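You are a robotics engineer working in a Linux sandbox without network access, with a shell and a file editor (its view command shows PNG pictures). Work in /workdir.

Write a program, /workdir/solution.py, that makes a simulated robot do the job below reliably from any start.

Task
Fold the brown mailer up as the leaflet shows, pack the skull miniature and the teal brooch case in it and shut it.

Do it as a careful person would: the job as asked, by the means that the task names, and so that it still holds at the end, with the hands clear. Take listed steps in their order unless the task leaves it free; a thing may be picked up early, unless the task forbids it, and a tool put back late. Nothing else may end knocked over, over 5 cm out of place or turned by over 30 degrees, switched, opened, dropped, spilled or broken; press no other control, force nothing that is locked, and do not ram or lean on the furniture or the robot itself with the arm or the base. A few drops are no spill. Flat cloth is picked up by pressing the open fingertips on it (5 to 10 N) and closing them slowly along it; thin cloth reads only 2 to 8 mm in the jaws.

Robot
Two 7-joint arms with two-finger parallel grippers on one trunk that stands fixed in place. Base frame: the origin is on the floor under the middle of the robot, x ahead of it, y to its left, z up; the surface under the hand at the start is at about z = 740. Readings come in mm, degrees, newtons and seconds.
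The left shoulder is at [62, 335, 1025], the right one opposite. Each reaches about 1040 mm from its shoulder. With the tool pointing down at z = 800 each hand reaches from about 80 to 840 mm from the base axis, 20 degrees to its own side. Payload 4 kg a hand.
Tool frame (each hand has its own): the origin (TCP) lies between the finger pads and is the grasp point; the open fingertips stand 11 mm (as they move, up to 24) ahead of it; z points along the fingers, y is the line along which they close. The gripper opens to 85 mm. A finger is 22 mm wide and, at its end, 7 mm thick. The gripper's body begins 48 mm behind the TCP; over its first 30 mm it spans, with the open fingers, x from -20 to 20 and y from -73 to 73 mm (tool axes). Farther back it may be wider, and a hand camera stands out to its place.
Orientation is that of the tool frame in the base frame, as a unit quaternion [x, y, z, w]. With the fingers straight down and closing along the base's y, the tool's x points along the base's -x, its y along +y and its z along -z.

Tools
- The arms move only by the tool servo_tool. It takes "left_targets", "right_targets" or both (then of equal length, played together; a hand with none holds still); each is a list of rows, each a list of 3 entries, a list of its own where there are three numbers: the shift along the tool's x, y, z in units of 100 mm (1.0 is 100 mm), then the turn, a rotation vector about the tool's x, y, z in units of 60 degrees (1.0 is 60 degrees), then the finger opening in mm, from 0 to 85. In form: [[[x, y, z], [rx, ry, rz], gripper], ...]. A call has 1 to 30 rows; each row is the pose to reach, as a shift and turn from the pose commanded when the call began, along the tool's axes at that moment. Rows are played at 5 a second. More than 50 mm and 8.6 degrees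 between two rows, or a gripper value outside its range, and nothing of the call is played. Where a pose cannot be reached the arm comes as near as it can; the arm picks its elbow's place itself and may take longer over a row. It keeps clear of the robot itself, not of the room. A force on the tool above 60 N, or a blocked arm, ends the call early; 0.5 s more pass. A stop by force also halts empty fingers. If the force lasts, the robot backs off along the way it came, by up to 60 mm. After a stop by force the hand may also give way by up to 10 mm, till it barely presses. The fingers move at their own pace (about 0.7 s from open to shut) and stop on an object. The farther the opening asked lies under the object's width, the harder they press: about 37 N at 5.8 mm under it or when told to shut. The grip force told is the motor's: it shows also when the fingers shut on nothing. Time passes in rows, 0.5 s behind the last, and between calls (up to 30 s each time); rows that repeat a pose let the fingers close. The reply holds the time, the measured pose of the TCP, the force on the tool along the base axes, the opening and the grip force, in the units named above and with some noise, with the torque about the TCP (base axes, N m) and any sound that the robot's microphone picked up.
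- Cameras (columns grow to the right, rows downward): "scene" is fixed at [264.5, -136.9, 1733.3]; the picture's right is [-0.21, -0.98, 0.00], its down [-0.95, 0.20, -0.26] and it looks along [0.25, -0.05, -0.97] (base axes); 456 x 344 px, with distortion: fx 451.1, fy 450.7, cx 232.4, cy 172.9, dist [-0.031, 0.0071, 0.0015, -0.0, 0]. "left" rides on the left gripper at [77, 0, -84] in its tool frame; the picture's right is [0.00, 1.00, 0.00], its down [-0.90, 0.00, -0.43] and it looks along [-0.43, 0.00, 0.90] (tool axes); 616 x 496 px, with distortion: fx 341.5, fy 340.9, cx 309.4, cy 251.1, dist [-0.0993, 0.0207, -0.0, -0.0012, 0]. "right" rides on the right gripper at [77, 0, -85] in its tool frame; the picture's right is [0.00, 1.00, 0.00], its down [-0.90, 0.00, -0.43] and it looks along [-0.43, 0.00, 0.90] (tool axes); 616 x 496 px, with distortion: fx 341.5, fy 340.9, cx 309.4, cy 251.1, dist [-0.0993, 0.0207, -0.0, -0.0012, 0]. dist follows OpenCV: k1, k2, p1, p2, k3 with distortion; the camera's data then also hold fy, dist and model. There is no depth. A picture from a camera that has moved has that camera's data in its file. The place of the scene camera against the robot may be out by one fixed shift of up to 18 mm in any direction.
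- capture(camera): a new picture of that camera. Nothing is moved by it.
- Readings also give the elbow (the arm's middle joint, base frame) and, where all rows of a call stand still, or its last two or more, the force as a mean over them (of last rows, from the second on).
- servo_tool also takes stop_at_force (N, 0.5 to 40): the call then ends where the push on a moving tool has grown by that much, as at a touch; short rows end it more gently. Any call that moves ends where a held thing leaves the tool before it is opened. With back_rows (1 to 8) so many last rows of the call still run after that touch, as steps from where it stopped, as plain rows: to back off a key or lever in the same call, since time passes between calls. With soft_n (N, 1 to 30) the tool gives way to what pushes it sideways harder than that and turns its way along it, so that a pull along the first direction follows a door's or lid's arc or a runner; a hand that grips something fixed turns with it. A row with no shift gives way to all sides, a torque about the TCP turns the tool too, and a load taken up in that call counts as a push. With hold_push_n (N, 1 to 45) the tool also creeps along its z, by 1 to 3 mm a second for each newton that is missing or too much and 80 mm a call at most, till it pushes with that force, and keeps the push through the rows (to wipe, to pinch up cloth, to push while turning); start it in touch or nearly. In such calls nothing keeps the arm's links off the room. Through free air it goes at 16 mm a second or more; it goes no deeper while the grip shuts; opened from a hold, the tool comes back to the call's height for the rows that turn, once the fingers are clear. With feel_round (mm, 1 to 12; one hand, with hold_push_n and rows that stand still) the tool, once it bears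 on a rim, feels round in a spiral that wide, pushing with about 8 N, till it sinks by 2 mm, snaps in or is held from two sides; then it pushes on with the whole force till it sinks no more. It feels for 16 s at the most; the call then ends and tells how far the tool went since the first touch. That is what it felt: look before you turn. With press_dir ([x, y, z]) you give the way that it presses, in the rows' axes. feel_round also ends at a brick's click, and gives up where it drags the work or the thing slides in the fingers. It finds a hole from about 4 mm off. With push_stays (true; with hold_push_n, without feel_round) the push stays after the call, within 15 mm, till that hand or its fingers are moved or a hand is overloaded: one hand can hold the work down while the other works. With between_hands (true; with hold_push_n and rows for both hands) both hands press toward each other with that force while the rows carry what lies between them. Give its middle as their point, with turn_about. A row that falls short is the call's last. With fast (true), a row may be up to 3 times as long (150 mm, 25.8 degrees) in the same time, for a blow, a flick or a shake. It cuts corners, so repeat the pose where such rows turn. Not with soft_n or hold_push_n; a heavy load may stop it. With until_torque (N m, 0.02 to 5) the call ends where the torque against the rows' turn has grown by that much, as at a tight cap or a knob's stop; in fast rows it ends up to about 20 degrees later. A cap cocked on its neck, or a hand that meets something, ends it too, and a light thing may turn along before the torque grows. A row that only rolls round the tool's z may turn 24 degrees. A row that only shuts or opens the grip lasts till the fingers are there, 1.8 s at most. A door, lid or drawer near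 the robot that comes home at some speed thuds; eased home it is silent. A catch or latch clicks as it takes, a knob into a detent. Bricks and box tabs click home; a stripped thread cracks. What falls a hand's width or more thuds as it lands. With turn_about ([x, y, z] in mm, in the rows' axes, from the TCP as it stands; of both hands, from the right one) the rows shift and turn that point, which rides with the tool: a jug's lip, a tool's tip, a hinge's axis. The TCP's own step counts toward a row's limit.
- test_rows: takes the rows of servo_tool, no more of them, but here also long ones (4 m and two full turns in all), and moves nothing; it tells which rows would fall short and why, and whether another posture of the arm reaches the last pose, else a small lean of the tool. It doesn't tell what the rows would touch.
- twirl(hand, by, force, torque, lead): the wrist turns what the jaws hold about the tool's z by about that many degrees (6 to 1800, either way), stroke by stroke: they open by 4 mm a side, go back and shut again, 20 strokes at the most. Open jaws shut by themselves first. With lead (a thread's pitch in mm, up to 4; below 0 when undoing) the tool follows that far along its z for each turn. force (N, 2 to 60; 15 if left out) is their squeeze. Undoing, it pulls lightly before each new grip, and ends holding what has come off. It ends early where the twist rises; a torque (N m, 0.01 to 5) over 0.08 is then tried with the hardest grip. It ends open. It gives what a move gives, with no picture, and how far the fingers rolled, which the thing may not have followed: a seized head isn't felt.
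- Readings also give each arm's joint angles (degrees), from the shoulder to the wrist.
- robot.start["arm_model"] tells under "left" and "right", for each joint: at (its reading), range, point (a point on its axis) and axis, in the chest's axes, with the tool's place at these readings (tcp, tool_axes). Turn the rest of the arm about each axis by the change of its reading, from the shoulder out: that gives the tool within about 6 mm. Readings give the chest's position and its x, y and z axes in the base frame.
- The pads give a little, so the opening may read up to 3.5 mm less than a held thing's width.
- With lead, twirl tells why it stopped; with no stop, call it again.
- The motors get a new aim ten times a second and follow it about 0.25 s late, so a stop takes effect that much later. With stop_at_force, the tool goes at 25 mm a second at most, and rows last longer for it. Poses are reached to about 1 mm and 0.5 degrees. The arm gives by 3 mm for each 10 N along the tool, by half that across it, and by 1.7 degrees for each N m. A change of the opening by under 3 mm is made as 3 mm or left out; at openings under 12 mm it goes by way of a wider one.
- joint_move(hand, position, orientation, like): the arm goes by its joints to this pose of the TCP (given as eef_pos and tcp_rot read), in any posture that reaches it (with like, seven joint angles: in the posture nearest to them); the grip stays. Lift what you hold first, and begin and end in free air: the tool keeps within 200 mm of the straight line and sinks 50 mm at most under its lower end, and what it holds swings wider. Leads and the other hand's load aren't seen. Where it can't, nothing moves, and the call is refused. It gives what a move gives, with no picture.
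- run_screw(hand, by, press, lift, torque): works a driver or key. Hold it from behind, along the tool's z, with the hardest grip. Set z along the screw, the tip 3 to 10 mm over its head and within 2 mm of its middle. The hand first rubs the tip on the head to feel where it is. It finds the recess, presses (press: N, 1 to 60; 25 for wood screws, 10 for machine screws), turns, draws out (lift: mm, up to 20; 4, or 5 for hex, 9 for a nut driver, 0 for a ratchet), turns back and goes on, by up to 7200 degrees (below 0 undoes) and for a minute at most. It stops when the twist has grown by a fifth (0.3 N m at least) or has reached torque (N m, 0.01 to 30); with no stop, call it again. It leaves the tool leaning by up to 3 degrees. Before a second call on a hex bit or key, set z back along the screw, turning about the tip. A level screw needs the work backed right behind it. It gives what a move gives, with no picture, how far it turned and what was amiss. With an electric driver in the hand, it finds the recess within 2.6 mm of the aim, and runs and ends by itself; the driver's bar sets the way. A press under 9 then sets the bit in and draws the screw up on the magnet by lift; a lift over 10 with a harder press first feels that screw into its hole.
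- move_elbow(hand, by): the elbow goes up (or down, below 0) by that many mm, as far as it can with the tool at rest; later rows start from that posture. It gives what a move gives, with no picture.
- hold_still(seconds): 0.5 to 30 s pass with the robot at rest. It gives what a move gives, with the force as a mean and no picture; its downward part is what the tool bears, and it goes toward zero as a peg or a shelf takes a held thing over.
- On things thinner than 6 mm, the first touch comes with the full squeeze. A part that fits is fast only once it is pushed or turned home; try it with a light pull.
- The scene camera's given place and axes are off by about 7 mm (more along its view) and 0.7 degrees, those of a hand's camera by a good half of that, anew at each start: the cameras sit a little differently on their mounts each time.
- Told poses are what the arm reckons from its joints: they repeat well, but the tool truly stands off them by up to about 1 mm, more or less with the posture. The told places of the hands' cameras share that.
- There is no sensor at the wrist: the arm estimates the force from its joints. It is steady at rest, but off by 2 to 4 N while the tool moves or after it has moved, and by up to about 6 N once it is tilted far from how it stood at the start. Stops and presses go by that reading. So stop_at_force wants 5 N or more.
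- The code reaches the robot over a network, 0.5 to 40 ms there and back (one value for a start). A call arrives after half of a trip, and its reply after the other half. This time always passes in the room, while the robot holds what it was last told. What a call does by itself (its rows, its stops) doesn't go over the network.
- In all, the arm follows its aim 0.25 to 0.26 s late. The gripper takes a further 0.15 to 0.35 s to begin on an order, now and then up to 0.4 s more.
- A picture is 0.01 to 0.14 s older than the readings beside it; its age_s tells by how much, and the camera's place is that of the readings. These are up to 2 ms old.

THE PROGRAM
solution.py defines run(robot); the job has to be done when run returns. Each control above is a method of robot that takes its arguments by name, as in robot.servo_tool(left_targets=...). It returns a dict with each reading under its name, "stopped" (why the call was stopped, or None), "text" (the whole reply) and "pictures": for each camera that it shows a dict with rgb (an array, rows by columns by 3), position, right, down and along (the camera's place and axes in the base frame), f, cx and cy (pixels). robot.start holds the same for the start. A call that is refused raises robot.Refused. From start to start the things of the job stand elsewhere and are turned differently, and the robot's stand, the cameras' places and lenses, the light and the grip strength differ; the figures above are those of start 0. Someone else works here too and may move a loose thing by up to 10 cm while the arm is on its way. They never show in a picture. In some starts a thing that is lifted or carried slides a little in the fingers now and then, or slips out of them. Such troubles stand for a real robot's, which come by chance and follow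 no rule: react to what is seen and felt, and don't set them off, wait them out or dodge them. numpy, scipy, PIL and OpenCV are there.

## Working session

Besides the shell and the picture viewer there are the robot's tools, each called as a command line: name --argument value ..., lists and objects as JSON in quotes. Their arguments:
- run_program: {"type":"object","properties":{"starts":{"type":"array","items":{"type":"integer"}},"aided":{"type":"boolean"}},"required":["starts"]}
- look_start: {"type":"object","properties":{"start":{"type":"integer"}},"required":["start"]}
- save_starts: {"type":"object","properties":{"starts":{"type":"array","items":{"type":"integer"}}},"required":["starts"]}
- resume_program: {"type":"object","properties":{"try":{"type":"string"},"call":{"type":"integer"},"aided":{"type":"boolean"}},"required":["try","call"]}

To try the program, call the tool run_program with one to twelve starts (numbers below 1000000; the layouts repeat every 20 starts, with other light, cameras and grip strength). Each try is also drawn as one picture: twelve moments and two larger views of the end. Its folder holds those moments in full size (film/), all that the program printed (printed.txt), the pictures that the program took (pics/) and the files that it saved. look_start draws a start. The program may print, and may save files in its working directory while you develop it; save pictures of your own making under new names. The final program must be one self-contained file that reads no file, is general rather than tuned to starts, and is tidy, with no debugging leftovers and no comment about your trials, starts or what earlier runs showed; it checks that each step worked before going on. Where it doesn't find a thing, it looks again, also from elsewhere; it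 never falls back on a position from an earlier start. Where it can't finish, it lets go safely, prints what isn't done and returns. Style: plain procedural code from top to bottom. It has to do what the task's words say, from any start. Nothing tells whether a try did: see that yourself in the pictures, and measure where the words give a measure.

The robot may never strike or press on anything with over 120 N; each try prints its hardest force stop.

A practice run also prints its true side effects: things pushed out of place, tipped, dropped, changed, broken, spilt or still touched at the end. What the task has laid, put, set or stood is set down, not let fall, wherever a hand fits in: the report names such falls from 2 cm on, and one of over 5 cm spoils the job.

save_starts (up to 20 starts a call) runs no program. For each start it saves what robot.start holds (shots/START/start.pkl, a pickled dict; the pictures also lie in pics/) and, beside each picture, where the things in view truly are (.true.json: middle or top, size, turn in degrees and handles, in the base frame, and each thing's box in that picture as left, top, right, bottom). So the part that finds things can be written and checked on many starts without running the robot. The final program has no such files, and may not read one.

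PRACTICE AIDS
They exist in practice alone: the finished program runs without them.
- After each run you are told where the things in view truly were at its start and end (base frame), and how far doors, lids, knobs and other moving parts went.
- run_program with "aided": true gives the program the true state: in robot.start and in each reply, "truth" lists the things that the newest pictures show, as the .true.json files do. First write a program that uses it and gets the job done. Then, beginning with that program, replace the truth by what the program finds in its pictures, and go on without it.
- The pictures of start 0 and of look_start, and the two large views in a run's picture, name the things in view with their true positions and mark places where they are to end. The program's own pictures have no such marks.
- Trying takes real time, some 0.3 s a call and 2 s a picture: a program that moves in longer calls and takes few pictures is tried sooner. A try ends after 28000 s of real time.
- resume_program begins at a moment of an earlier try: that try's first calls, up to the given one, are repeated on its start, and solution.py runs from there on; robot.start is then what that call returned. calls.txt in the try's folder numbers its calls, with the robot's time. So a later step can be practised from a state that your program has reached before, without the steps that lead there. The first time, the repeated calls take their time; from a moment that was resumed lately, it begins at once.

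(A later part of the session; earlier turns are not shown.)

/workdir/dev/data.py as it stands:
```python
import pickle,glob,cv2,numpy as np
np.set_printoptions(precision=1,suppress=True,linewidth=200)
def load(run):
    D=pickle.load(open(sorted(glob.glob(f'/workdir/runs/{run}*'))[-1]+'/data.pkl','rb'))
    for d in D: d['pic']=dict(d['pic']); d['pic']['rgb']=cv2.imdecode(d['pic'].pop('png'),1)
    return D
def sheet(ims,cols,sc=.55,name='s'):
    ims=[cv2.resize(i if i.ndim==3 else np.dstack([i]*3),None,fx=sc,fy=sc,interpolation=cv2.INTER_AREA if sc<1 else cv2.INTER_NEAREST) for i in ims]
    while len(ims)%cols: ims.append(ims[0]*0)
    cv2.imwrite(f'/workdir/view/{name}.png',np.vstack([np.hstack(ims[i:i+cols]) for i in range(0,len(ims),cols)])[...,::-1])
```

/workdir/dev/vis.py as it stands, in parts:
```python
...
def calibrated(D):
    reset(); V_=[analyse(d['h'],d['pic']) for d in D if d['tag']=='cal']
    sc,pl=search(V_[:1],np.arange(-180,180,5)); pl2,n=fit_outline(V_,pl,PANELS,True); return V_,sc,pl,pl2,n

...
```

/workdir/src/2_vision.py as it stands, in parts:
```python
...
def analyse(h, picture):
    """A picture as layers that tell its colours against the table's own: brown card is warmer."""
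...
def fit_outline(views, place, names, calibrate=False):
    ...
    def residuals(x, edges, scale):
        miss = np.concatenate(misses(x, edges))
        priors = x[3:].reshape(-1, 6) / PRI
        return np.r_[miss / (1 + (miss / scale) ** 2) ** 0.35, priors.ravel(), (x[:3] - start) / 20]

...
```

```bash
cd /workdir; cat src/3_steps.py
```

```text
# ---------------------------------------------------------------- folding

def plan_slide(goal):
    """The next stretch of the flat blank's way, and the two notches (u, v) that steer it."""
    def about_middle(place, sign):
        return np.r_[place[:2] + sign * (turn(UP, place[2]) @ (52 * V))[:2], place[2]]

    def spread(pair, place):
        return abs((turn(UP, place[2]) @ np.r_[np.subtract(*pair), 0])[1])

    first = about_middle(S.place, 1)
    way = about_middle(goal, 1) - first
    way[2] = wrap(way[2])
    if abs(way[2]) < 3 + min(7, abs(way[0]) / 4):
        pairs = [[(u, np.copysign(52.5, -way[0])) for u in (-125.5, 125.5)]]
    else:
        s = np.sign(way[2])
        pairs = [[(-125.5 * s, 52.5), (125.5 * s, -52.5)], [(67 * s, 208.9), (-125.5 * s, -52.5)]]
        way[0] += interp(abs(way[2]), [25, 50], [0, 30])
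        way[2] = np.clip(way[2], -50, 50)
        way[:2] *= min(1, 1.2 * abs(way[2]) / max(1, np.linalg.norm(way[:2])))
    count = int(np.abs(way / (15, 15, 5)).max()) + 2
    route = [about_middle(place, -1) for place in np.linspace(first, first + way, count)]
    pair = max(pairs, key=lambda p: min(230, *(spread(p, place) for place in route)))
    return [place for place in route if spread(pair, place) > 150], pair


def slide_blank(route, notches):
    """Steer the blank over the table between two fingertips set in its notches."""
    def in_notch(place, notch, camera, gap=0.0):
        axes = turn(UP, place[2])
        point = np.r_[place[:2], S.table] + axes @ (*notch, 0)
        tool = tool_axes([interp(point[0], [680, 740], [0, 0.14]), 0, -1], camera)
        for normal, extra in (*zip((axes[:, :2] * np.sign(notch)).T, (gap, gap)), (UP, 0)):
            point = point + normal * (np.abs(tool.T @ normal) @ (11, 7, 0) + extra)
        return point - tool[:, 2] * tip_length(0), tool, 0

    ways = {}
    notches = sorted(notches, key=lambda notch: in_notch(route[0], notch, U)[0][1])
    for h, notch in zip(('right', 'left'), notches):
        camera = -SIDE[h] * U
        beside = in_notch(route[0], notch, camera, 6)
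        way = [beside] + [in_notch(place, notch, camera) for place in route]
        approach(h, [shifted(beside, 25 * UP)] + way)
        move({h: [shifted(beside, 5 * UP)]})
        height = -0.5
        if move({h: [shifted(beside, -5 * UP)]}, mm=2, stop_at_force=6):
            height = np.clip(measured(h)[0][2] - beside[0][2] - 0.5, -1.5, 0.5)
        away = in_notch(route[-1], notch, camera, 4)
        ways[h] = [shifted(pose, height * UP) for pose in way] + [shifted(away, 3 * UP), shifted(away, 40 * UP)]
    move({h: way[:2] for h, way in ways.items()}, mm=4)
    move({h: way[2:] for h, way in ways.items()}, mm=10)
    set_frame(*route[-1][:2], wrap(route[-1][2]))


def on_wall(v, angle, u, r):
    """Point on the outer face of the front (v = -1) or back (v = 1) wall, r from its crease."""
    return np.array([u, v * (DEPTH + r * cos(angle) + 1.4 * sin(angle)),
                     1.4 + r * sin(angle) - 1.4 * cos(angle)])


def start_back_wall():
    """Hold the back wall down and lift the rest of the blank by its overhanging front edge."""
    def under(angle, r, crease):
        point = on_wall(-1, angle, interp(angle, [10, 70], [30, 50]), r) + (DEPTH + crease) * V
        z = lean(interp(angle, [10, 70], [-20, 15]), interp(angle, [15, 80], [-46, -5]))
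        return leading(point, z, -V, V)

    hold = hand((-40, 82, CARD), lean(-6, 20), V, 40)
    approach('left', [shifted(hold, 80 * UP), hold])
    hold_down('left', hold, 20)
    way_in = [under(30, 110, -DEPTH), under(-15, 80, -DEPTH), under(-22, 48, -DEPTH)]
    lift = [under(a, 146, DEPTH) for a in span(-1, 105, 5)]
    way_out = [under(a, 146, DEPTH) for a in span(105, 35, 9)] + [under(35, 200, DEPTH)]
    way_out.append(hand((170, -100, 170), lean(10, -10), -V))
    approach('right', way_in + lift + way_out)
    move({'right': way_in})
    move({'right': lift}, mm=14)
    move({'right': way_out}, mm=25)
    move({'left': [shifted(S.aim['left'], (0, 10, 40)), shifted(S.aim['left'], (-30, 0, 160))]}, mm=25)
    S.headroom = 250


def hold_flap():
    """Press the right flap on the table, which also lays the floor flat again."""
    hold = hand((176, 0, CARD), lean(14, 0), U, 54)
    approach('right', [shifted(hold, 100 * UP), hold])
    move({'right': [shifted(hold, 35 * UP)]}, mm=20)
    hold_down('right', hold, 20)
    S.holder = 'right'


def crease_back_wall():
    """Fold the back wall right over and press it, so that it springs back to upright."""
    def behind(angle):
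        point = on_wall(1, angle, interp(angle, [105, 130], [-95, -10]), interp(angle, [105, 130], [113, 56]))
        return leading(point, lean(interp(angle, [95, 130], [-48, -4]), 0), V, -V)

    way_in = [hand((-190, 160, 70), lean(-48, 0), V), behind(20)]
    fold = [behind(a) for a in span(20, 145, 5)]
    approach('left', way_in + fold)
    move({'left': way_in})
    move({'left': fold}, mm=14)
    move({'left': [shifted(S.aim['left'], -10 * min(1, k / 14) * V) for k in range(1, 25)]},
         **pressing_down('left', 45))
    move({'left': [behind(a) for a in span(157, 85, 8)] + [hand((-190, 130, 130), lean(-48, 0), V)]}, mm=20)


def crease_front_wall():
    """The same for the front wall, which overhangs the table's edge."""
    def before(angle, r):
        z = lean(interp(angle, [10, 90], [-15, 25]), interp(angle, [20, 80], [-45, -4]))
        return leading(on_wall(-1, angle, interp(angle, [20, 90], [35, 55]), r), z, -V, V)

    z = lean(0, -13)
    hold = hand((-55, 18, CARD), z, -V, 70)
    way_in = [hand((-55, -60, 70), z, -V, 70), hand((-55, 8, 45), z, -V, 70)]
    approach('left', way_in + [hold])
    move({'left': way_in})
    hold_down('left', hold, 25)
    S.holder = 'left'
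    way_in = [hand((100, -160, 150), lean(0, -10), -V), hand((35, -135, 30), lean(0, -30), -V),
              before(-15, 75), before(-20, 50)]
    fold = [before(a, interp(a, [90, 135], [49, 53])) for a in span(-20, 145, 7)]
    way_out = [before(a, 52) for a in (160, 140, 120, 100, 80)] + [before(80, 90), hand((190, -100, 170), -UP, -V)]
    approach('right', way_in + fold + way_out)
    move({'right': way_in})
    move({'right': fold}, mm=10)
    move({'right': [shifted(S.aim['right'], 9 * min(1, k / 12) * V) for k in range(1, 20)]},
         **pressing_down('right', 45))
    move({'right': way_out})
    move({'left': [shifted(S.aim['left'], (0, -22, 75)), shifted(S.aim['left'], (-110, -70, 130))]})
    S.holder = None


def front_grip(h, w, opening, v=-DEPTH):
    return hand((50 * SIDE[h], v, w), lean(12 * SIDE[h], 0), SIDE[h] * U, opening)


def hold_front(h):
    """Pinch the front wall, to keep the mailer still for the other hand."""
    way = [shifted(front_grip(h, 80, 36), (10 * SIDE[h], -4, 0)), front_grip(h, 25, 36)]
    approach(h, way)
    move({h: way})
    move({h: [front_grip(h, 25, 0)] * 4}, mm=6)
    S.holder = h


def release_front():
    h, S.holder = S.holder, None
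    if h:
        jaws(h, 30)
        move({h: [shifted(S.aim[h], (8 * SIDE[h], 0, 60)), shifted(S.aim[h], (120 * SIDE[h], -20, 150))]})


def push_back(goal):
    """Carry the mailer by its front wall from the table's edge to where it is finished."""
    hold_front('right')
    move({'right': [front_grip('right', 28, 0)]})
    set_frame(*goal)
    move({'right': [front_grip('right', 28, 0), front_grip('right', 25, 0)]}, mm=15)


def ear_sweep(s, v):
    """Shut fingers take an ear from behind and fold it flat against its wall."""
    z = lean(55 * s, 14) if v > 0 else lean(35 * s, -6)
    path = [hand((101 * s, 105 * v, 24), z, -V), hand((101 * s, 92 * v, 24), z, -V)]
    for b in span(-12, 174, 10):
        if v > 0:
            z = lean(s * interp(b, [30, 70, 110], [55, 46, 28]), interp(b, [-12, 30, 70, 110], [12, 0, -15, -28]))
            height = interp(b, [0, 60], [21, 17])
        else:
            z = lean(s * interp(b, [0, 60], [35, 22]), interp(b, [100, 160], [-6, 2]))
            height = 23
        along, outward = s * cos(b) * U - v * sin(b) * V, s * sin(b) * U + v * cos(b) * V
        crease = np.array([80 * s, DEPTH * v, 1.4 + height])
        path.append(against(crease + interp(b, [-12, 10, 60], [30, 35, 32]) * along + 1.4 * outward, outward, z, -V))
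    return path


def fold_ears(h):
    s = SIDE[h]
    back, front = ear_sweep(s, 1), ear_sweep(s, -1)
    way_in = [shifted(back[0], (70 * s, -20, 110)), shifted(back[0], (45 * s, 0, 35)), back[0]]
    across = [shifted(back[-1], -28 * V), hand((42 * s, -2, 22), lean(22 * s, -20), -V),
              hand((60 * s, -25, 100), lean(22 * s, -15), -V), shifted(front[0], (20 * s, 0, 80)), front[0]]
    way_out = [shifted(front[-1], (-8 * s, 14, 0)), hand((42 * s, -16, 30), lean(15 * s, -4), -V),
               hand((50 * s, -25, 95), lean(15 * s, -6), -V), hand((170 * s, -40, 130), lean(25 * s, -6), -V)]
    approach(h, way_in + back + across + front + way_out)
    move({h: way_in})
    move({h: back}, mm=10)
    move({h: across})
    move({h: front}, mm=10)
    move({h: way_out})


def raise_back_wall(h):
    """Push the back wall a little past upright, by the lid's wing."""
    s = SIDE[h]
    push = [against(on_wall(1, a, 92 * s, 113), sin(a) * V - cos(a) * UP, lean(52 * s, 15), -V)
            for a in span(68, 97, 5)]
    way_in = [shifted(push[0], (80 * s, 10, 0)), push[0]]
    approach(h, way_in + push)
    move({h: way_in})
    move({h: push}, mm=10)
    move({h: push[::-1] + way_in[:1]})


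def roll_side(h, pivot):
    """Raise a side wall, roll it over the ears and press its tab home."""
    s, holder = SIDE[h], OTHER[h]

    def outer_finger(u, w, tilt, opening, face):
        z = lean(s * tilt, 0)
        inward = np.sign(tool_axes(z, -V)[:, 1] @ (-s * U))
        return hand((s * u, -7, w), z, -V, opening, inward * (opening / 2 + face) * V)

    up = [outer_finger(83.2 + 103 * cos(a) + 1.4 * sin(a), 1.4 + 103 * sin(a) - 1.4 * cos(a) + interp(a, [0, 20], [10, 0]),
                       interp(a, [30, 88], [48, 25]), 0, 7) for a in span(5, 88, 5)]
    over = [outer_finger(83.2 - 45 * sin(a) + 1.4 * cos(a), 59.5 + 45 * cos(a) + 1.4 * sin(a),
                         interp(a, [0, 80], [25, 3]), interp(a, [0, 80], [0, 62]), 7) for a in span(7, 90, 7)]
    for a in span(6.6, 66, 7):
        r = interp(a, [0, 50], [38, 50])
        u = 76.3 - r * cos(a) - 1.4 * sin(a)
        opening = 84.6 + interp(a, [0, 45, 66], [16, 6, 1]) - u
        over.append(outer_finger(u, 59.5 - r * sin(a) + 1.4 * cos(a), interp(a, [0, 45], [3, 0]), opening, 0))
    squeeze = [hand((s * (84.6 - max(g, 9.7) / 2), -7, 10), -UP, -V, g)
               for g in (24, 24, 20, 20, 16, 16, 12, 12, 8, 8, 8)]
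    beside = shifted(up[0], (35 * s, 0, 4))
    approach(h, [shifted(beside, 60 * UP), beside] + up + over)

    level = S.aim[holder]
    tilted = turned(level, (-s * pivot, 0, 0), V, -s * np.degrees(42 / (pivot + 200)))
    move({h: [beside], holder: [shifted(tilted, -UP)]}, mm=15)
    move({h: [up[0]]}, mm=15)
    move({holder: [level]}, mm=8)
    move({h: up}, mm=12)
    move({h: over + squeeze}, mm=8)
    move({h: [hand((80 * s, -7, 10), -UP, -V, 34)] * 3
          + [hand((80 * s, -7, 75), -UP, -V, 34), hand((78 * s, -7, 72), -UP, -V)]})
    jaws(h, 0)
    move({h: [hand((78 * s, -7, 52), -UP, -V)]}, mm=2)
    move({h: [hand((78 * s, -7, 85), -UP, -V), hand((170 * s, -30, 120), -UP, -V)]})


# ---------------------------------------------------------------- shutting

def crease_wing(h):
    """Fold a wing against the lid; the jaws end shut on both."""
    s = SIDE[h]
    z = lean(72 * s, 0)
    forward_finger = np.sign(tool_axes(z, UP)[:, 1] @ -V)
    fold = []
    for b in span(-15, 165, 10):
        u = 71.5 + 37 * cos(b) + 1.4 * sin(b) + interp(b, [0, 60, 120, 160], [-6, 3, 3, 0])
        v = DEPTH - 37 * sin(b) + 1.4 * cos(b)
        opening = interp(b, [-15, 60], [30, 48]) if b < 90 else interp(b, [140, 165], [58, 55]) - v
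        offset = forward_finger * (opening / 2 + interp(b, [75, 105], [7, 0])) * V
        fold.append(hand((s * u, v, 119), z, UP, opening, offset))
    way_in = [shifted(fold[0], (90 * s, 15, 20)), shifted(fold[0], 12 * V), fold[0]]
    approach(h, way_in + fold)
    move({h: way_in})
    move({h: fold + [hand((36 * s, 50, 119), z, UP)] * 3}, mm=10)


def release_wing(h):
    s = SIDE[h]
    z = lean(72 * s, 0)
    move({h: [hand((40 * s, 42, 119), z, UP, 40), hand((85 * s, 38, 119), z, UP, 48)]}, mm=10)
    move({h: [hand((200 * s, 38, 160), z, UP, 48)]})


def crease_tuck_flap(h):
    s = SIDE[h]
    fold = []
    for a in span(-15, 112, 10):
        normal = cos(a) * V + sin(a) * UP
        point = np.array([25 * s, DEPTH - 35 * sin(a), 158.8 + 35 * cos(a)]) + 1.4 * normal
        fold.append(against(point, normal, lean(8 * s, 0), -V))
    way_in = [shifted(fold[0], (40 * s, -20, 70)), shifted(fold[0], (0, 10, 50)), fold[0]]
    way_out = [shifted(fold[-1], (0, -20, 20)), shifted(fold[-1], (30 * s, -35, 90))]
    approach(h, way_in + fold + way_out)
    move({h: way_in})
    move({h: fold}, mm=10)
    move({h: way_out})


def hold_side(h):
    """Press on top of a side wall from outside, clear of the lid's way."""
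    s = SIDE[h]
    hold = hand((82 * s, 0, 61), lean(80 * s, 0), UP, 60, -11 * U)
    approach(h, [shifted(hold, (90 * s, 0, 90)), hold])
    hold_down(h, hold, 22)


def lid_points(lid, flap, on_lid, on_flap):
    """Points on the outside of the lid and of the tuck flap, so far from the crease between them."""
    along = [np.array([0, -sin(a), cos(a)]) for a in (lid, lid + flap)]
    outward = [np.array([0, cos(a), sin(a)]) for a in (lid, lid + flap)]
    crease = np.array([0, DEPTH, 59.4]) + 99.4 * along[0]
    return crease - on_lid * along[0] + 1.4 * outward[0], crease + on_flap * along[1] + 1.4 * outward[1]


def shut_lid(h):
    """With one finger on the lid and one on the tuck flap, bend the flap in and lower the lid."""
    camera = SIDE[h] * U
    lower = [hand(lid_points(a, interp(a, [0, 45], [62, 68]), 18, 35)[1] + 23 * V, -UP, camera, 46)
             for a in span(-10, 40, 5)]
    tuck = []
    for k in np.linspace(0, 1, 12):
        rear, front = lid_points(interp(k, [0, .5, .7, 1], [45, 51, 58, 72]), interp(k, [0, .5, .7, 1], [68, 112, 122, 110]),
                                 interp(k, [0, .5], [18, 28]), interp(k, [0, .5, 1], [35, 27, 24]))
        tuck.append(hand((rear + front) / 2, np.cross(rear - front, U), camera, np.linalg.norm(rear - front)))
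    for lid, opening, tilt in ((73, 45, 10), (75, 56, 0), (80, 56, 0), (85, 56, 0), (90, 56, 0), (93, 56, 0)):
        across = turn(U, tilt) @ V
        tuck.append(hand(lid_points(lid, 90, 26, 0)[0] - across * opening / 2, np.cross(across, U), camera, opening))
    approach(h, [shifted(lower[0], 30 * UP)] + lower + tuck)
    move({h: lower}, mm=8)
    move({h: tuck}, mm=4)
    move({h: [shifted(S.aim[h], 100 * UP)]})
```

```bash
cd /workdir; cat dev/aided1.py; cat dev/hook.py; cat dev/dry.py; cat dev/truth.py; cat dev/shots.py; cat dev/calls.py
```

```text
def look_pose(h):
    s=SIDE[h]
    if S.aim[h][1][0,0]>0.5: return hand((140*s,-60,240),lean(20*s,-10),V,85)
    return hand((140*s,10,240),lean(20*s,0),-V,85)
def view(h,pose):
    if step_count(S.aim[h],pose,1,1)>1: approach(h,[pose])
    S.robot.capture(camera=h); return S.robot.truth
def survey(*hs):
    T={}
    for h in hs:
        P=look_pose(h); approach(h,[P]); T.update(view(h,P))
    m=T['brown mailer']; set_frame(*m['centre'][:2],m['yaw']); log('   ',tline(T)); return T
def calib(h):
    s=SIDE[h]
    P=[hand((0,0,240),lean(0,-25),V,85),hand((60*s,50,200),lean(15*s,-5),V,85),hand((0,10,220),-UP,-s*U,85),hand((60*s,0,150),-UP,-V,85),hand((110*s,20,240),lean(20*s,0),-V,85)]
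    T={}
    approach(h,P)
    for p in P: T.update(view(h,p))
    if h=='left': withdraw(h)
    return T
def item_pose(item,sym,w,g,width,flip=0):
    x,y,yaw=item
    a=wrap(yaw-SQUARE,sym)+flip
    R=turn(UP,SQUARE+a)@tool_axes(lean(0,-10),-V)
    return np.array([x,y,S.table+w])-R[:,2]*tip_length(width),R,g
def take(k,sym,width,then):
    h='right'
    for attempt in range(4):
        item=I[k]; P=lambda w,g:item_pose(item,sym,w,g,width)
        approach(h,[P(110,85),P(7,width+22),P(40,0)]+then); S.robot.capture(camera=h)
        move({h:[P(45,85)]}); S.robot.capture(camera=h)
        if not move({h:[P(30,width+22),P(7,width+22)]},stop_at_force=10):
            jaws(h,0)
            if abs(S.reply[h+'_opening']-width)<5 or not hasattr(S.robot,'truth'): move({h:[P(42,0)]}); return
        log('missed',k,S.reply[h+'_opening']); jaws(h,85); move({h:[P(110,85)]}); items()
def park(k,sym,width,spot):
    h='right'; P=lambda w,g:item_pose((*spot,SQUARE),sym,w,g,width)
    take(k,sym,width,[P(42,0),P(7,0)])
    move({h:[P(42,0),P(7.5,0)]}); jaws(h,width+22); move({h:[P(110,width+22)]})
def pack(k,sym,width,u):
    h='right'; s=np.sign(u)
    def P(u,w,tilt):
        R=S.axes@turn(V,-s*tilt)@tool_axes(lean(0,-10),-V); return to_base((u,3,w))-R[:,2]*tip_length(width),R,0
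    way=[P(230,42,0),P(150,88,0),P(u*0.5,88,12),P(u,45,12),P(u,22,12)]
    take(k,sym,width,way); move({h:way[:3]}); S.robot.capture(camera=h); move({h:way[3:]},mm=20); move({h:[P(u,15,12)]},mm=3)
    jaws(h,width+7); p,R,g=S.aim[h]; move({h:[(p-R[:,2]*30,R,g),(*P(u*0.5,100,12)[:2],g)]},mm=20)
ITEMS={'teal brooch case':(90,45,-33),'skull miniature':(180,50,31)}
def items():
    T={}; keep=S.place.copy(); set_frame(540,S.lane-300,SQUARE)
    P=[hand((-60,0,270),lean(-10,0),-V,85),hand((40,0,270),lean(10,0),-V,85)]
    for p in P: T.update(view('right',p))
    set_frame(*keep)
    I.update({k:(*T[k]['centre'][:2],T[k]['yaw']) for k in ITEMS if k in T})
I={}
YP=[305,305,405,305,355,305,255,405,355,405,355,355,355,305,255,355,255,355,355,355]
STOP=''
def run(robot):
    robot=Proxy(robot)
    try: job(robot)
    except Exception as e: print(TAG[0],traceback.format_exc()[-600:]); log(S.reply['text'])
    dump()
def job(robot):
    begin(robot); S.holder=None; S.edge=420
    st=int(os.getcwd().split('start')[-1])%20
    checkpoint('cal'); T=calib('left'); calib('right')
    m=T['brown mailer']; set_frame(*m['centre'][:2],m['yaw']); S.lane=min(80,YP[st]-291)
    checkpoint('items'); items()
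    spots=[(x,S.lane-y) for x in(490,590) for y in(340,440)]
    for k in sorted(I,key=lambda k:-I[k][1]):
        if I[k][1]>S.lane-310:
            o=[I[j] for j in I if j!=k][0]
            sp=max(spots,key=lambda p:min(130,np.hypot(p[0]-o[0],p[1]-o[1]))+0.1*p[1])
            park(k,*ITEMS[k][:2],sp); I[k]=(*sp,SQUARE)
    checkpoint('slide')
    goal=np.array([463,S.lane,SQUARE])
    for i in range(7):
        slide_blank(*plan_slide(goal)); log('planned',S.place); withdraw('right'); survey('left')
        if (np.abs(wrap(S.place-goal))<(12,15,4)).all(): break
    if STOP=='slide': return
    checkpoint('bw1'); start_back_wall(); hold_flap(); survey('left')
    checkpoint('bw2'); crease_back_wall(); survey('left')
    checkpoint('fw'); crease_front_wall(); survey('right','left')
    checkpoint('push'); push_back((510,S.lane,SQUARE)); survey('left')
    checkpoint('earsL'); fold_ears('left'); survey('left')
    checkpoint('earsR'); release_front(); hold_front('left'); fold_ears('right'); survey('right')
    checkpoint('nudge'); raise_back_wall('right'); survey('right')
    checkpoint('rollR'); roll_side('right',205); survey('right')
    checkpoint('rollL'); release_front(); hold_front('right'); roll_side('left',85); release_front(); survey('left','right')
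    checkpoint('pack'); withdraw('left'); items()
    for k in ITEMS:
        pack(k,*ITEMS[k]); view('right',hand((20,-10,150),lean(5,-5),-V,85)); T=survey('right'); log([(v['centre'],v['yaw'],v['tilt']) for k,v in T.items() if k in ITEMS])
    checkpoint('wings'); hold_front('left'); crease_wing('right'); release_front(); crease_tuck_flap('left'); crease_wing('left')
    release_wing('right'); release_wing('left'); survey('left','right')
    checkpoint('hold'); hold_side('right'); S.holder='right'; robot.capture(camera='right'); survey('left')
    checkpoint('shut'); shut_lid('left'); robot.capture(camera='right'); move({'right':[shifted(S.aim['right'],(20,0,40))]}); S.holder=None; T=survey('left','right')
    print(tline(T),'clicks',S.clicks)

# ======== development hook
import pickle, os, sys, time, traceback
np.set_printoptions(precision=1, suppress=True, linewidth=200)
class Proxy:
    def __init__(s, robot): s.robot=robot; s.start=robot.start; s.Refused=robot.Refused; s.n=0; s.truth={}
    def __getattr__(s, name):
        f=getattr(s.robot,name)
        def call(**kw):
            r=f(**kw); s.n+=1
            if 'truth' in r:
                t=r['truth']; t=t['things'] if isinstance(t,dict) else t
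                if name=='capture': s.truth={x['name'].replace('brown mailer ',''):x for x in t}
            ex=[l for l in r['text'].split('\n') if not l.startswith(('t:','left_','right_','chest','head pan','left joints allow','right joints allow')) and 'changed by as much' not in l and 'held thing' not in l and l.strip()]
            if 'stop_at_force' in kw: ex=[l for l in ex if not l.startswith('stopped')]
            if ex and name!='capture': log('  !',s.n,[l[:150] for l in ex])
            if name!='capture': CALLS.append((s.n,TAG[0],name,kw,{k:v for k,v in r.items() if k not in('pictures','truth')}))
            if name=='capture':
                h=kw['camera']
                DATA.append(dict(n=s.n,tag=TAG[0],h=h,pic=r['pictures'][h],truth=s.truth,place=S.place.copy(),
                    tcp={k:(S.reply[k+'_eef_pos'],S.reply[k+'_tcp_rot'],S.reply[k+'_opening']) for k in SIDE}))
            return r
        return call
CALLS=[]; DATA=[]; TAG=['']; LOG=[]
def log(*a):
    with open('log.txt','a') as f: print(*a,file=f)
SH=lambda n:''.join(w[0] for w in n.split()).upper()
def tline(T):
    m=T.get('brown mailer')
    return (f"{m['centre'][:2]} {m['yaw']:.0f} t{m['tilt']} " if m else '')+' '.join(f"{SH(n)}={x['now']:.0f}" for n,x in sorted(T.items()) if 'now' in x and abs(x['now'])>0.5)
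def dump():
    for d in DATA:
        if 'rgb' in d['pic']:
            d['pic']=dict(d['pic']); d['pic']['png']=cv2.imencode('.png',d['pic'].pop('rgb'))[1]
    pickle.dump(CALLS,open('calls.pkl','wb')); pickle.dump(DATA,open('data.pkl','wb'))
def checkpoint(name):
    TAG[0]=name
    d={k:v for k,v in vars(S).items() if k not in('robot','reply')}
    pickle.dump(d,open(f'state_{S.robot.n}.pkl','wb')); log('==',name,'call',S.robot.n,'t',S.reply['t'],'clock',round(time.time()-T0))
T0=time.time()
import sys; sys.path.insert(0,'/workdir/dev')
from fake import *; from truth import true
src=''.join(open(f'/workdir/{f}').read() for f in('src/1_motion.py','src/3_steps.py','dev/hook.py','dev/aided1.py'))
for st in map(int,sys.argv[1:]):
    G={}; exec(src,G); F=Fake(G,st); os.makedirs(f'/tmp/start{st}',exist_ok=True); os.chdir(f'/tmp/start{st}')
    T0={k:v for k,v in true(st).items()}
    def view(h,pose):
        G['step_count'](G['S'].aim[h],pose,1,1)>1 and G['approach'](h,[pose]); T=dict(T0)
        if G['TAG'][0]!='cal': T['brown mailer']=dict(centre=G['S'].place,yaw=G['S'].place[2],tilt=0)
        if G['TAG'][0]=='pack':
            for k,x in zip(G['ITEMS'],(490,590)):
                if T[k]['centre'][1]>G['S'].lane-310: T[k]=dict(centre=(x,G['S'].lane-340),yaw=-90,tilt=0)
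        return T
    def cp(name): print(G['TAG'][0],F.summary(),round(F.t),end=' | '); G['TAG'][0]=name
    G['view']=view; G['checkpoint']=cp; G['log']=lambda *a:a[0]=='planned' and print(a[1].round(),end=' '); G['tline']=lambda T:''
    t=time.time(); print('\n##',st,end=' ')
    try: G['job'](F); cp('end'); print('cpu',round(time.time()-t))
    except G['Trouble'] as e: print('TROUBLE',G['TAG'][0],e)
import json,glob,pickle,numpy as np
def true(s):
    T={}
    for f in glob.glob(f'/workdir/shots/{s}/pics/*.true.json'):
        for t in json.load(open(f))['things']: T[t['name']]=t
    return T
def load(s): return pickle.load(open(f'/workdir/shots/{s}/start.pkl','rb'))
import pickle,glob,numpy as np,sys,cv2
# shots.py run first last [cols] [scale]
run=sorted(glob.glob(f'/workdir/runs/{sys.argv[1]}*'))[-1]; a,b=int(sys.argv[2]),int(sys.argv[3])
cols=int((sys.argv[4:]or[4])[0]); sc=float((sys.argv[5:]or[.55])[0])
ims=[]
for d in pickle.load(open(run+'/data.pkl','rb')):
    if a<=d['n']<=b:
        im=cv2.resize(cv2.imdecode(d['pic']['png'],1)[...,::-1],None,fx=sc,fy=sc,interpolation=cv2.INTER_AREA); cv2.putText(im,f"{d['n']} {d['tag']} {d['h']}",(3,14),0,.5,(0,255,255),1); ims.append(im)
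while len(ims)%cols: ims.append(ims[0]*0)
cv2.imwrite('/workdir/view/s.png',np.vstack([np.hstack(ims[i:i+cols]) for i in range(0,len(ims),cols)]))
import pickle,glob,numpy as np,sys
np.set_printoptions(precision=1,suppress=True,linewidth=200)
run=sorted(glob.glob(f'/workdir/runs/{sys.argv[1]}*'))[-1]
C=pickle.load(open(run+'/calls.pkl','rb')); a,b=int(sys.argv[2]),int(sys.argv[3])
for n,tag,name,kw,r in C:
    if a<=n<=b:
        hs=[h for h in('left','right') if h+'_targets' in kw or kw.get('hand')==h]
        o=' '.join(f"{h[0]}[{len(kw.get(h+'_targets',[]))}] {np.array(r[h+'_eef_pos'])} F{np.array(r[h+'_contact_force']).round()} g{r[h+'_opening']}" for h in hs)
        print(n,tag,name[:5],r['t'],o,{k:v for k,v in kw.items() if k in('stop_at_force','hold_push_n')} or '', 'STOP' if r['stopped'] else '')
```

```bash
cd /workdir; cat dev/fake.py; cat runs/047_start15/log.txt; ls runs/047_start15 | head -40; python dev/shots.py 047_start15 0 9999 7 0.4
```

```text
"""kinematic dry run: prints joint margins per stage"""
import sys,pickle,numpy as np,os,time
from scipy.spatial.transform import Rotation as Rot
class Fake:
    class Refused(Exception): pass
    def __init__(s,G,st):
        s.G=G; s.start=pickle.load(open(f'/workdir/shots/{st}/start.pkl','rb'))
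        s.q={h:np.array(s.start[h+'_joint angles']) for h in('left','right')}
        s.cmd={h:(np.array(s.start[h+'_eef_pos']),Rot.from_quat(s.start[h+'_tcp_rot']).as_matrix(),85) for h in s.q}
        s.t=0; s.el=0; s.worst={h:(99,0) for h in s.q}; s.ext=[]
    def reply(s,stopped=None):
        r=dict(stopped=stopped,text='',t=round(s.t))
        for h in s.q:
            r[h+'_eef_pos']=s.cmd[h][0]; r[h+'_tcp_rot']=Rot.from_matrix(s.cmd[h][1]).as_quat(); r[h+'_opening']=(s.cmd[h][2] if s.cmd[h][2]>1 or not s.G['TAG'][0] in('items','pack') else 48); r[h+'_joint angles']=s.q[h]
        return r
    def reach(s,h,pose,q=None):
        arm=s.G['S'].arms[h]; f=s.G['inverse'](arm,pose,s.q[h] if q is None else np.array(q))
        if f is None: s.worst[h]=(-99,0); s.cmd[h]=pose; return
        s.q[h]=f[0]; s.cmd[h]=pose; m=np.minimum(f[0]-arm['range'][:,0],arm['range'][:,1]-f[0])
        if h=='right': s.el=min(getattr(s,'el',0),f[1][1])
        s.worst[h]=min(s.worst[h],(round(m.min()),m.argmin()+1))
    def servo_tool(s,left_targets=None,right_targets=None,**kw):
        for h,rows in(('left',left_targets),('right',right_targets)):
            if rows is None: continue
            assert len(rows)<=30
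            if 'stop_at_force' in kw: rows=rows[:max(1,len(rows)//2)]
            p,R,_=s.cmd[h]; n=len(rows)
            for d,w,g in rows: s.reach(h,(p+R@np.array(d)*100,R@Rot.from_rotvec(np.array(w)*60,degrees=True).as_matrix(),g))
        s.t+=n*0.2+0.5
        return s.reply('force' if 'stop_at_force' in kw else None)
    def joint_move(s,hand,position,orientation,like):
        q0=s.q[hand]; s.reach(hand,(np.array(position),Rot.from_quat(orientation).as_matrix(),s.cmd[hand][2]),like); s.t+=1+np.abs(q0-s.q[hand]).max()/20
        P=np.array([s.G['forward'](s.G['S'].arms[hand],q0+(s.q[hand]-q0)*f)[0] for f in np.linspace(0,1,15)])
        s.ext.append((hand,P)); os.environ.get('V') and print('\n    J',hand[0],q0.round(),s.q[hand].round(),end=' ')
        return s.reply()
    def hold_still(s,seconds): return s.reply()
    def capture(s,camera):
        r=s.reply(); r['pictures']={camera:{}}; return r
    def summary(s):
        o=' '.join(f'{h[0]}:{s.worst[h][0]}(j{s.worst[h][1]})' for h in s.q if s.worst[h][0]<99); S=s.G['S']
        o+=' J'+''.join(h[0] for h,P in s.ext)+(' z%.0f x%.0f y%.0f..%.0f'%(min(P[:,2].min() for h,P in s.ext),max(P[:,0].max() for h,P in s.ext),min(P[:,1].min() for h,P in s.ext),max(P[:,1].max() for h,P in s.ext)) if s.ext else '')+(f' wall {s.el-(S.lane-597):.0f}' if s.el-(S.lane-597)<130 else ''); s.el=0
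        s.worst={h:(99,0) for h in s.q}; s.ext=[]
        return o
== cal call 0 t 0.0 clock 0
== items call 23 t 33.7 clock 39
== slide call 41 t 63.0 clock 69
planned [578.2  73.1 -90. ]
    [578.0, 74.0] -90 t0 
planned [463.  64. -90.]
    [463.0, 64.0] -90 t0 LBE=1 RBE=1
== bw1 call 64 t 104.4 clock 127
    [483.0, 55.0] -90 t0 BW=38 FW=1 RBE=1
== bw2 call 87 t 157.2 clock 203
    [487.0, 55.0] -91 t0 BW=92 FW=1 LLW=1 L=1 RBE=-39 RFE=1
== fw call 95 t 181.3 clock 251
    [489.0, 54.0] -90 t0 BW=91 FW=89 LBE=-39 LFE=-34 LLW=1 L=1 RBE=-39 RFE=-28
== push call 118 t 236.2 clock 387
    [510.0, 65.0] -90 t0 BW=89 FW=90 LFE=-34 LLW=1 L=1 RBE=-39 RFE=-28
== earsL call 129 t 255.2 clock 425
    [510.0, 65.0] -90 t0 BW=80 FW=90 LBE=82 LFE=87 LLW=1 L=1 RBE=-38 RFE=-28
== earsR call 141 t 290.3 clock 568
    [510.0, 65.0] -90 t0 BW=80 FW=90 LBE=82 LFE=87 LLW=1 L=1 RBE=82 RFE=88
== nudge call 154 t 326.8 clock 712
    [510.0, 64.0] -90 t0 BW=91 FW=90 LBE=82 LFE=87 LLW=1 L=1 RBE=82 RFE=88 RLW=1
== rollR call 160 t 338.1 clock 764
  ! 167 ['heard: click']
    [510.0, 65.0] -90 t0 BW=89 FW=90 LBE=82 LFE=87 LIW=1 LLW=1 LOW=1 LWT=1 L=1 RFE=89 RIW=85 RWT=94
== rollL call 173 t 367.0 clock 893
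  ! 186 ['heard: click']
    [509.0, 65.0] -90 t0 LBE=89 LIW=85 LLW=1 LOW=90 LWT=94 L=1 RBE=89 RFE=89 RIW=86 RLW=1 ROW=90 RWT=94
== pack call 195 t 416.2 clock 1054
    [509.0, 65.0] -90 t0 LFE=89 LLW=1 LOW=90 LWT=94 L=1 RBE=89 RFE=89 RIW=86 RLW=1 ROW=90 RWT=94
[([518.0, -284.0, 748.0], -144.0, 0), ([512.0, 98.0, 751.0], -90.0, 0)]
    [509.0, 65.0] -90 t0 LFE=89 LLW=1 LOW=90 LWT=94 L=1 RBE=89 RFE=89 RIW=86 RLW=1 ROW=90 RWT=94
[([511.0, 36.0, 751.0], -90.0, 0), ([511.0, 103.0, 751.0], -90.0, 0)]
== wings call 234 t 465.4 clock 1157
    [506.0, 68.0] -92 t0 LBE=89 LIW=85 LLW=100 LOW=90 LWT=94 L=-1 RBE=89 RFE=89 RIW=86 RLW=104 ROW=90 RWT=94 TF=48
== hold call 261 t 533.9 clock 1357
    [506.0, 68.0] -92 t0 BW=90 FW=90 LLW=100 LWT=94 L=-1 RBE=90 RFE=90 RIW=86 RLW=104 ROW=90 RWT=94 TF=48
== shut call 268 t 544.2 clock 1379
    [506.0, 63.0] -92 t0 BW=91 FW=90 LBE=89 LIW=85 LLW=100 LOW=90 LWT=94 L=92 RBE=89 RFE=89 RIW=85 RLW=103 ROW=90 RWT=94 TF=88
calls.pkl
calls.txt
data.pkl
film
film.png
log.txt
pics
printed.txt
solution.py
state_0.pkl
state_118.pkl
state_129.pkl
state_141.pkl
state_154.pkl
state_160.pkl
state_173.pkl
state_195.pkl
state_23.pkl
state_234.pkl
state_261.pkl
state_268.pkl
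state_41.pkl
state_64.pkl
state_87.pkl
state_95.pkl
```

View /workdir/view/s.png

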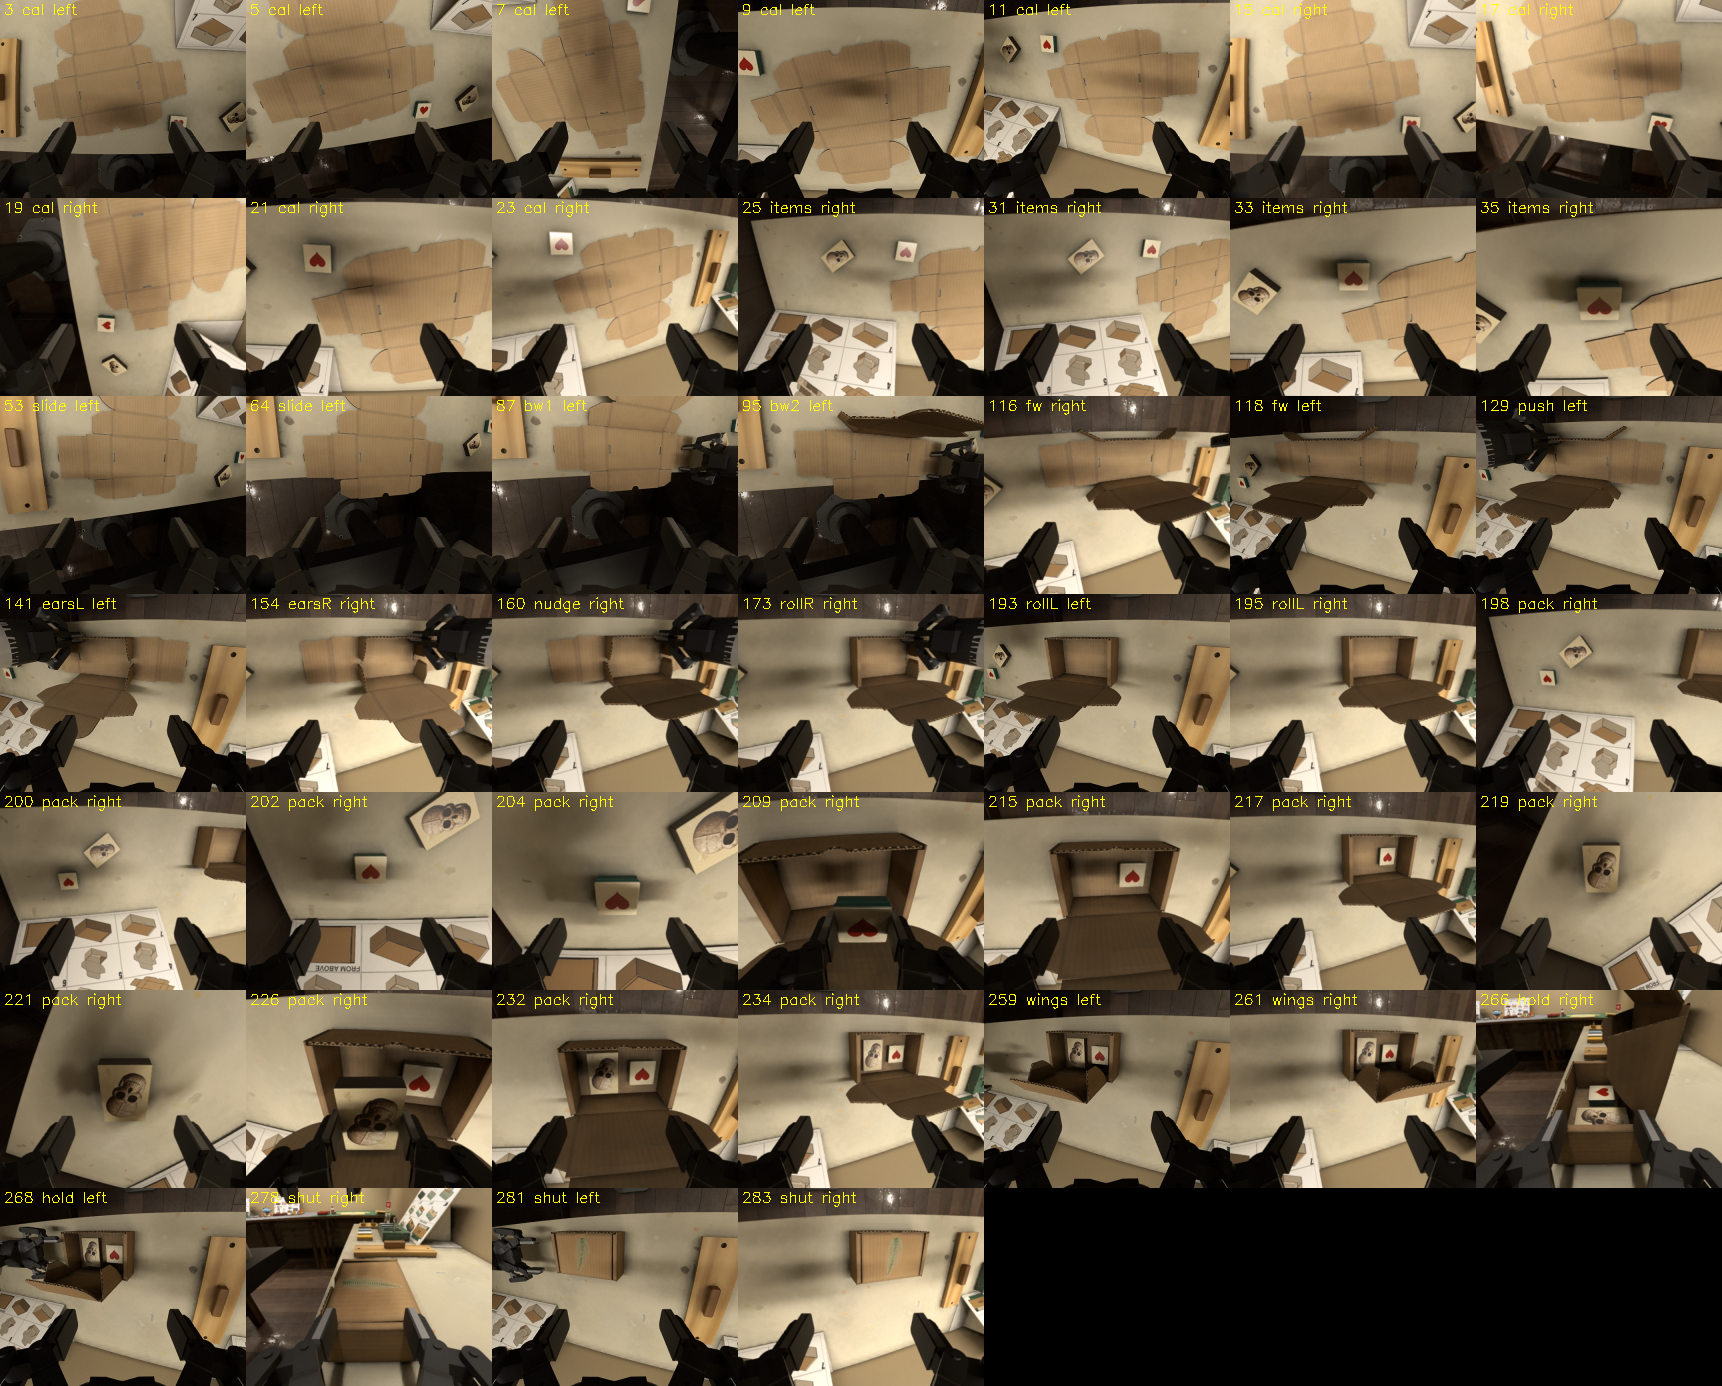

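View /workdir/start0/pics/000_scene.png

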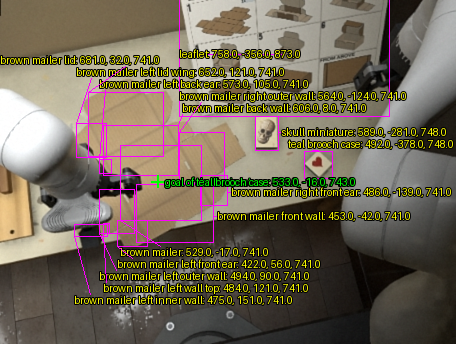

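```bash
cd /workdir; sed -i 's|priors = x\[3:\].reshape(-1, 6) / PRI|priors = x[3:].reshape(-1, 6) / (1, 1, 1.5, 0.1, 0.1, 0.08)|' src/2_vision.py
cat > dev/t1.py <<'E'
from vis import *
ims=[]
for run in ('047_start9','047_start6'):
    D=load(run); calibrated(D)
    for d in D:
        if d['tag'] in('bw1','bw2','fw','earsL','nudge','rollR','rollL','wings','shut') and d['pic']['along'][2]<-.5:
            v=analyse(d['h'],d['pic'])
            im=v.rgb.copy()//2
            im[...,0]+=(v.card*120).astype(np.uint8); im[...,2]+=(v.table*120).astype(np.uint8)
            cv2.putText(im,f"{d['n']} {d['tag']} {d['h']}",(3,24),0,.9,(0,255,255),2); ims.append(im)
sheet(ims,6,.5)
E
python dev/t1.py
```

```text
(no output)
```

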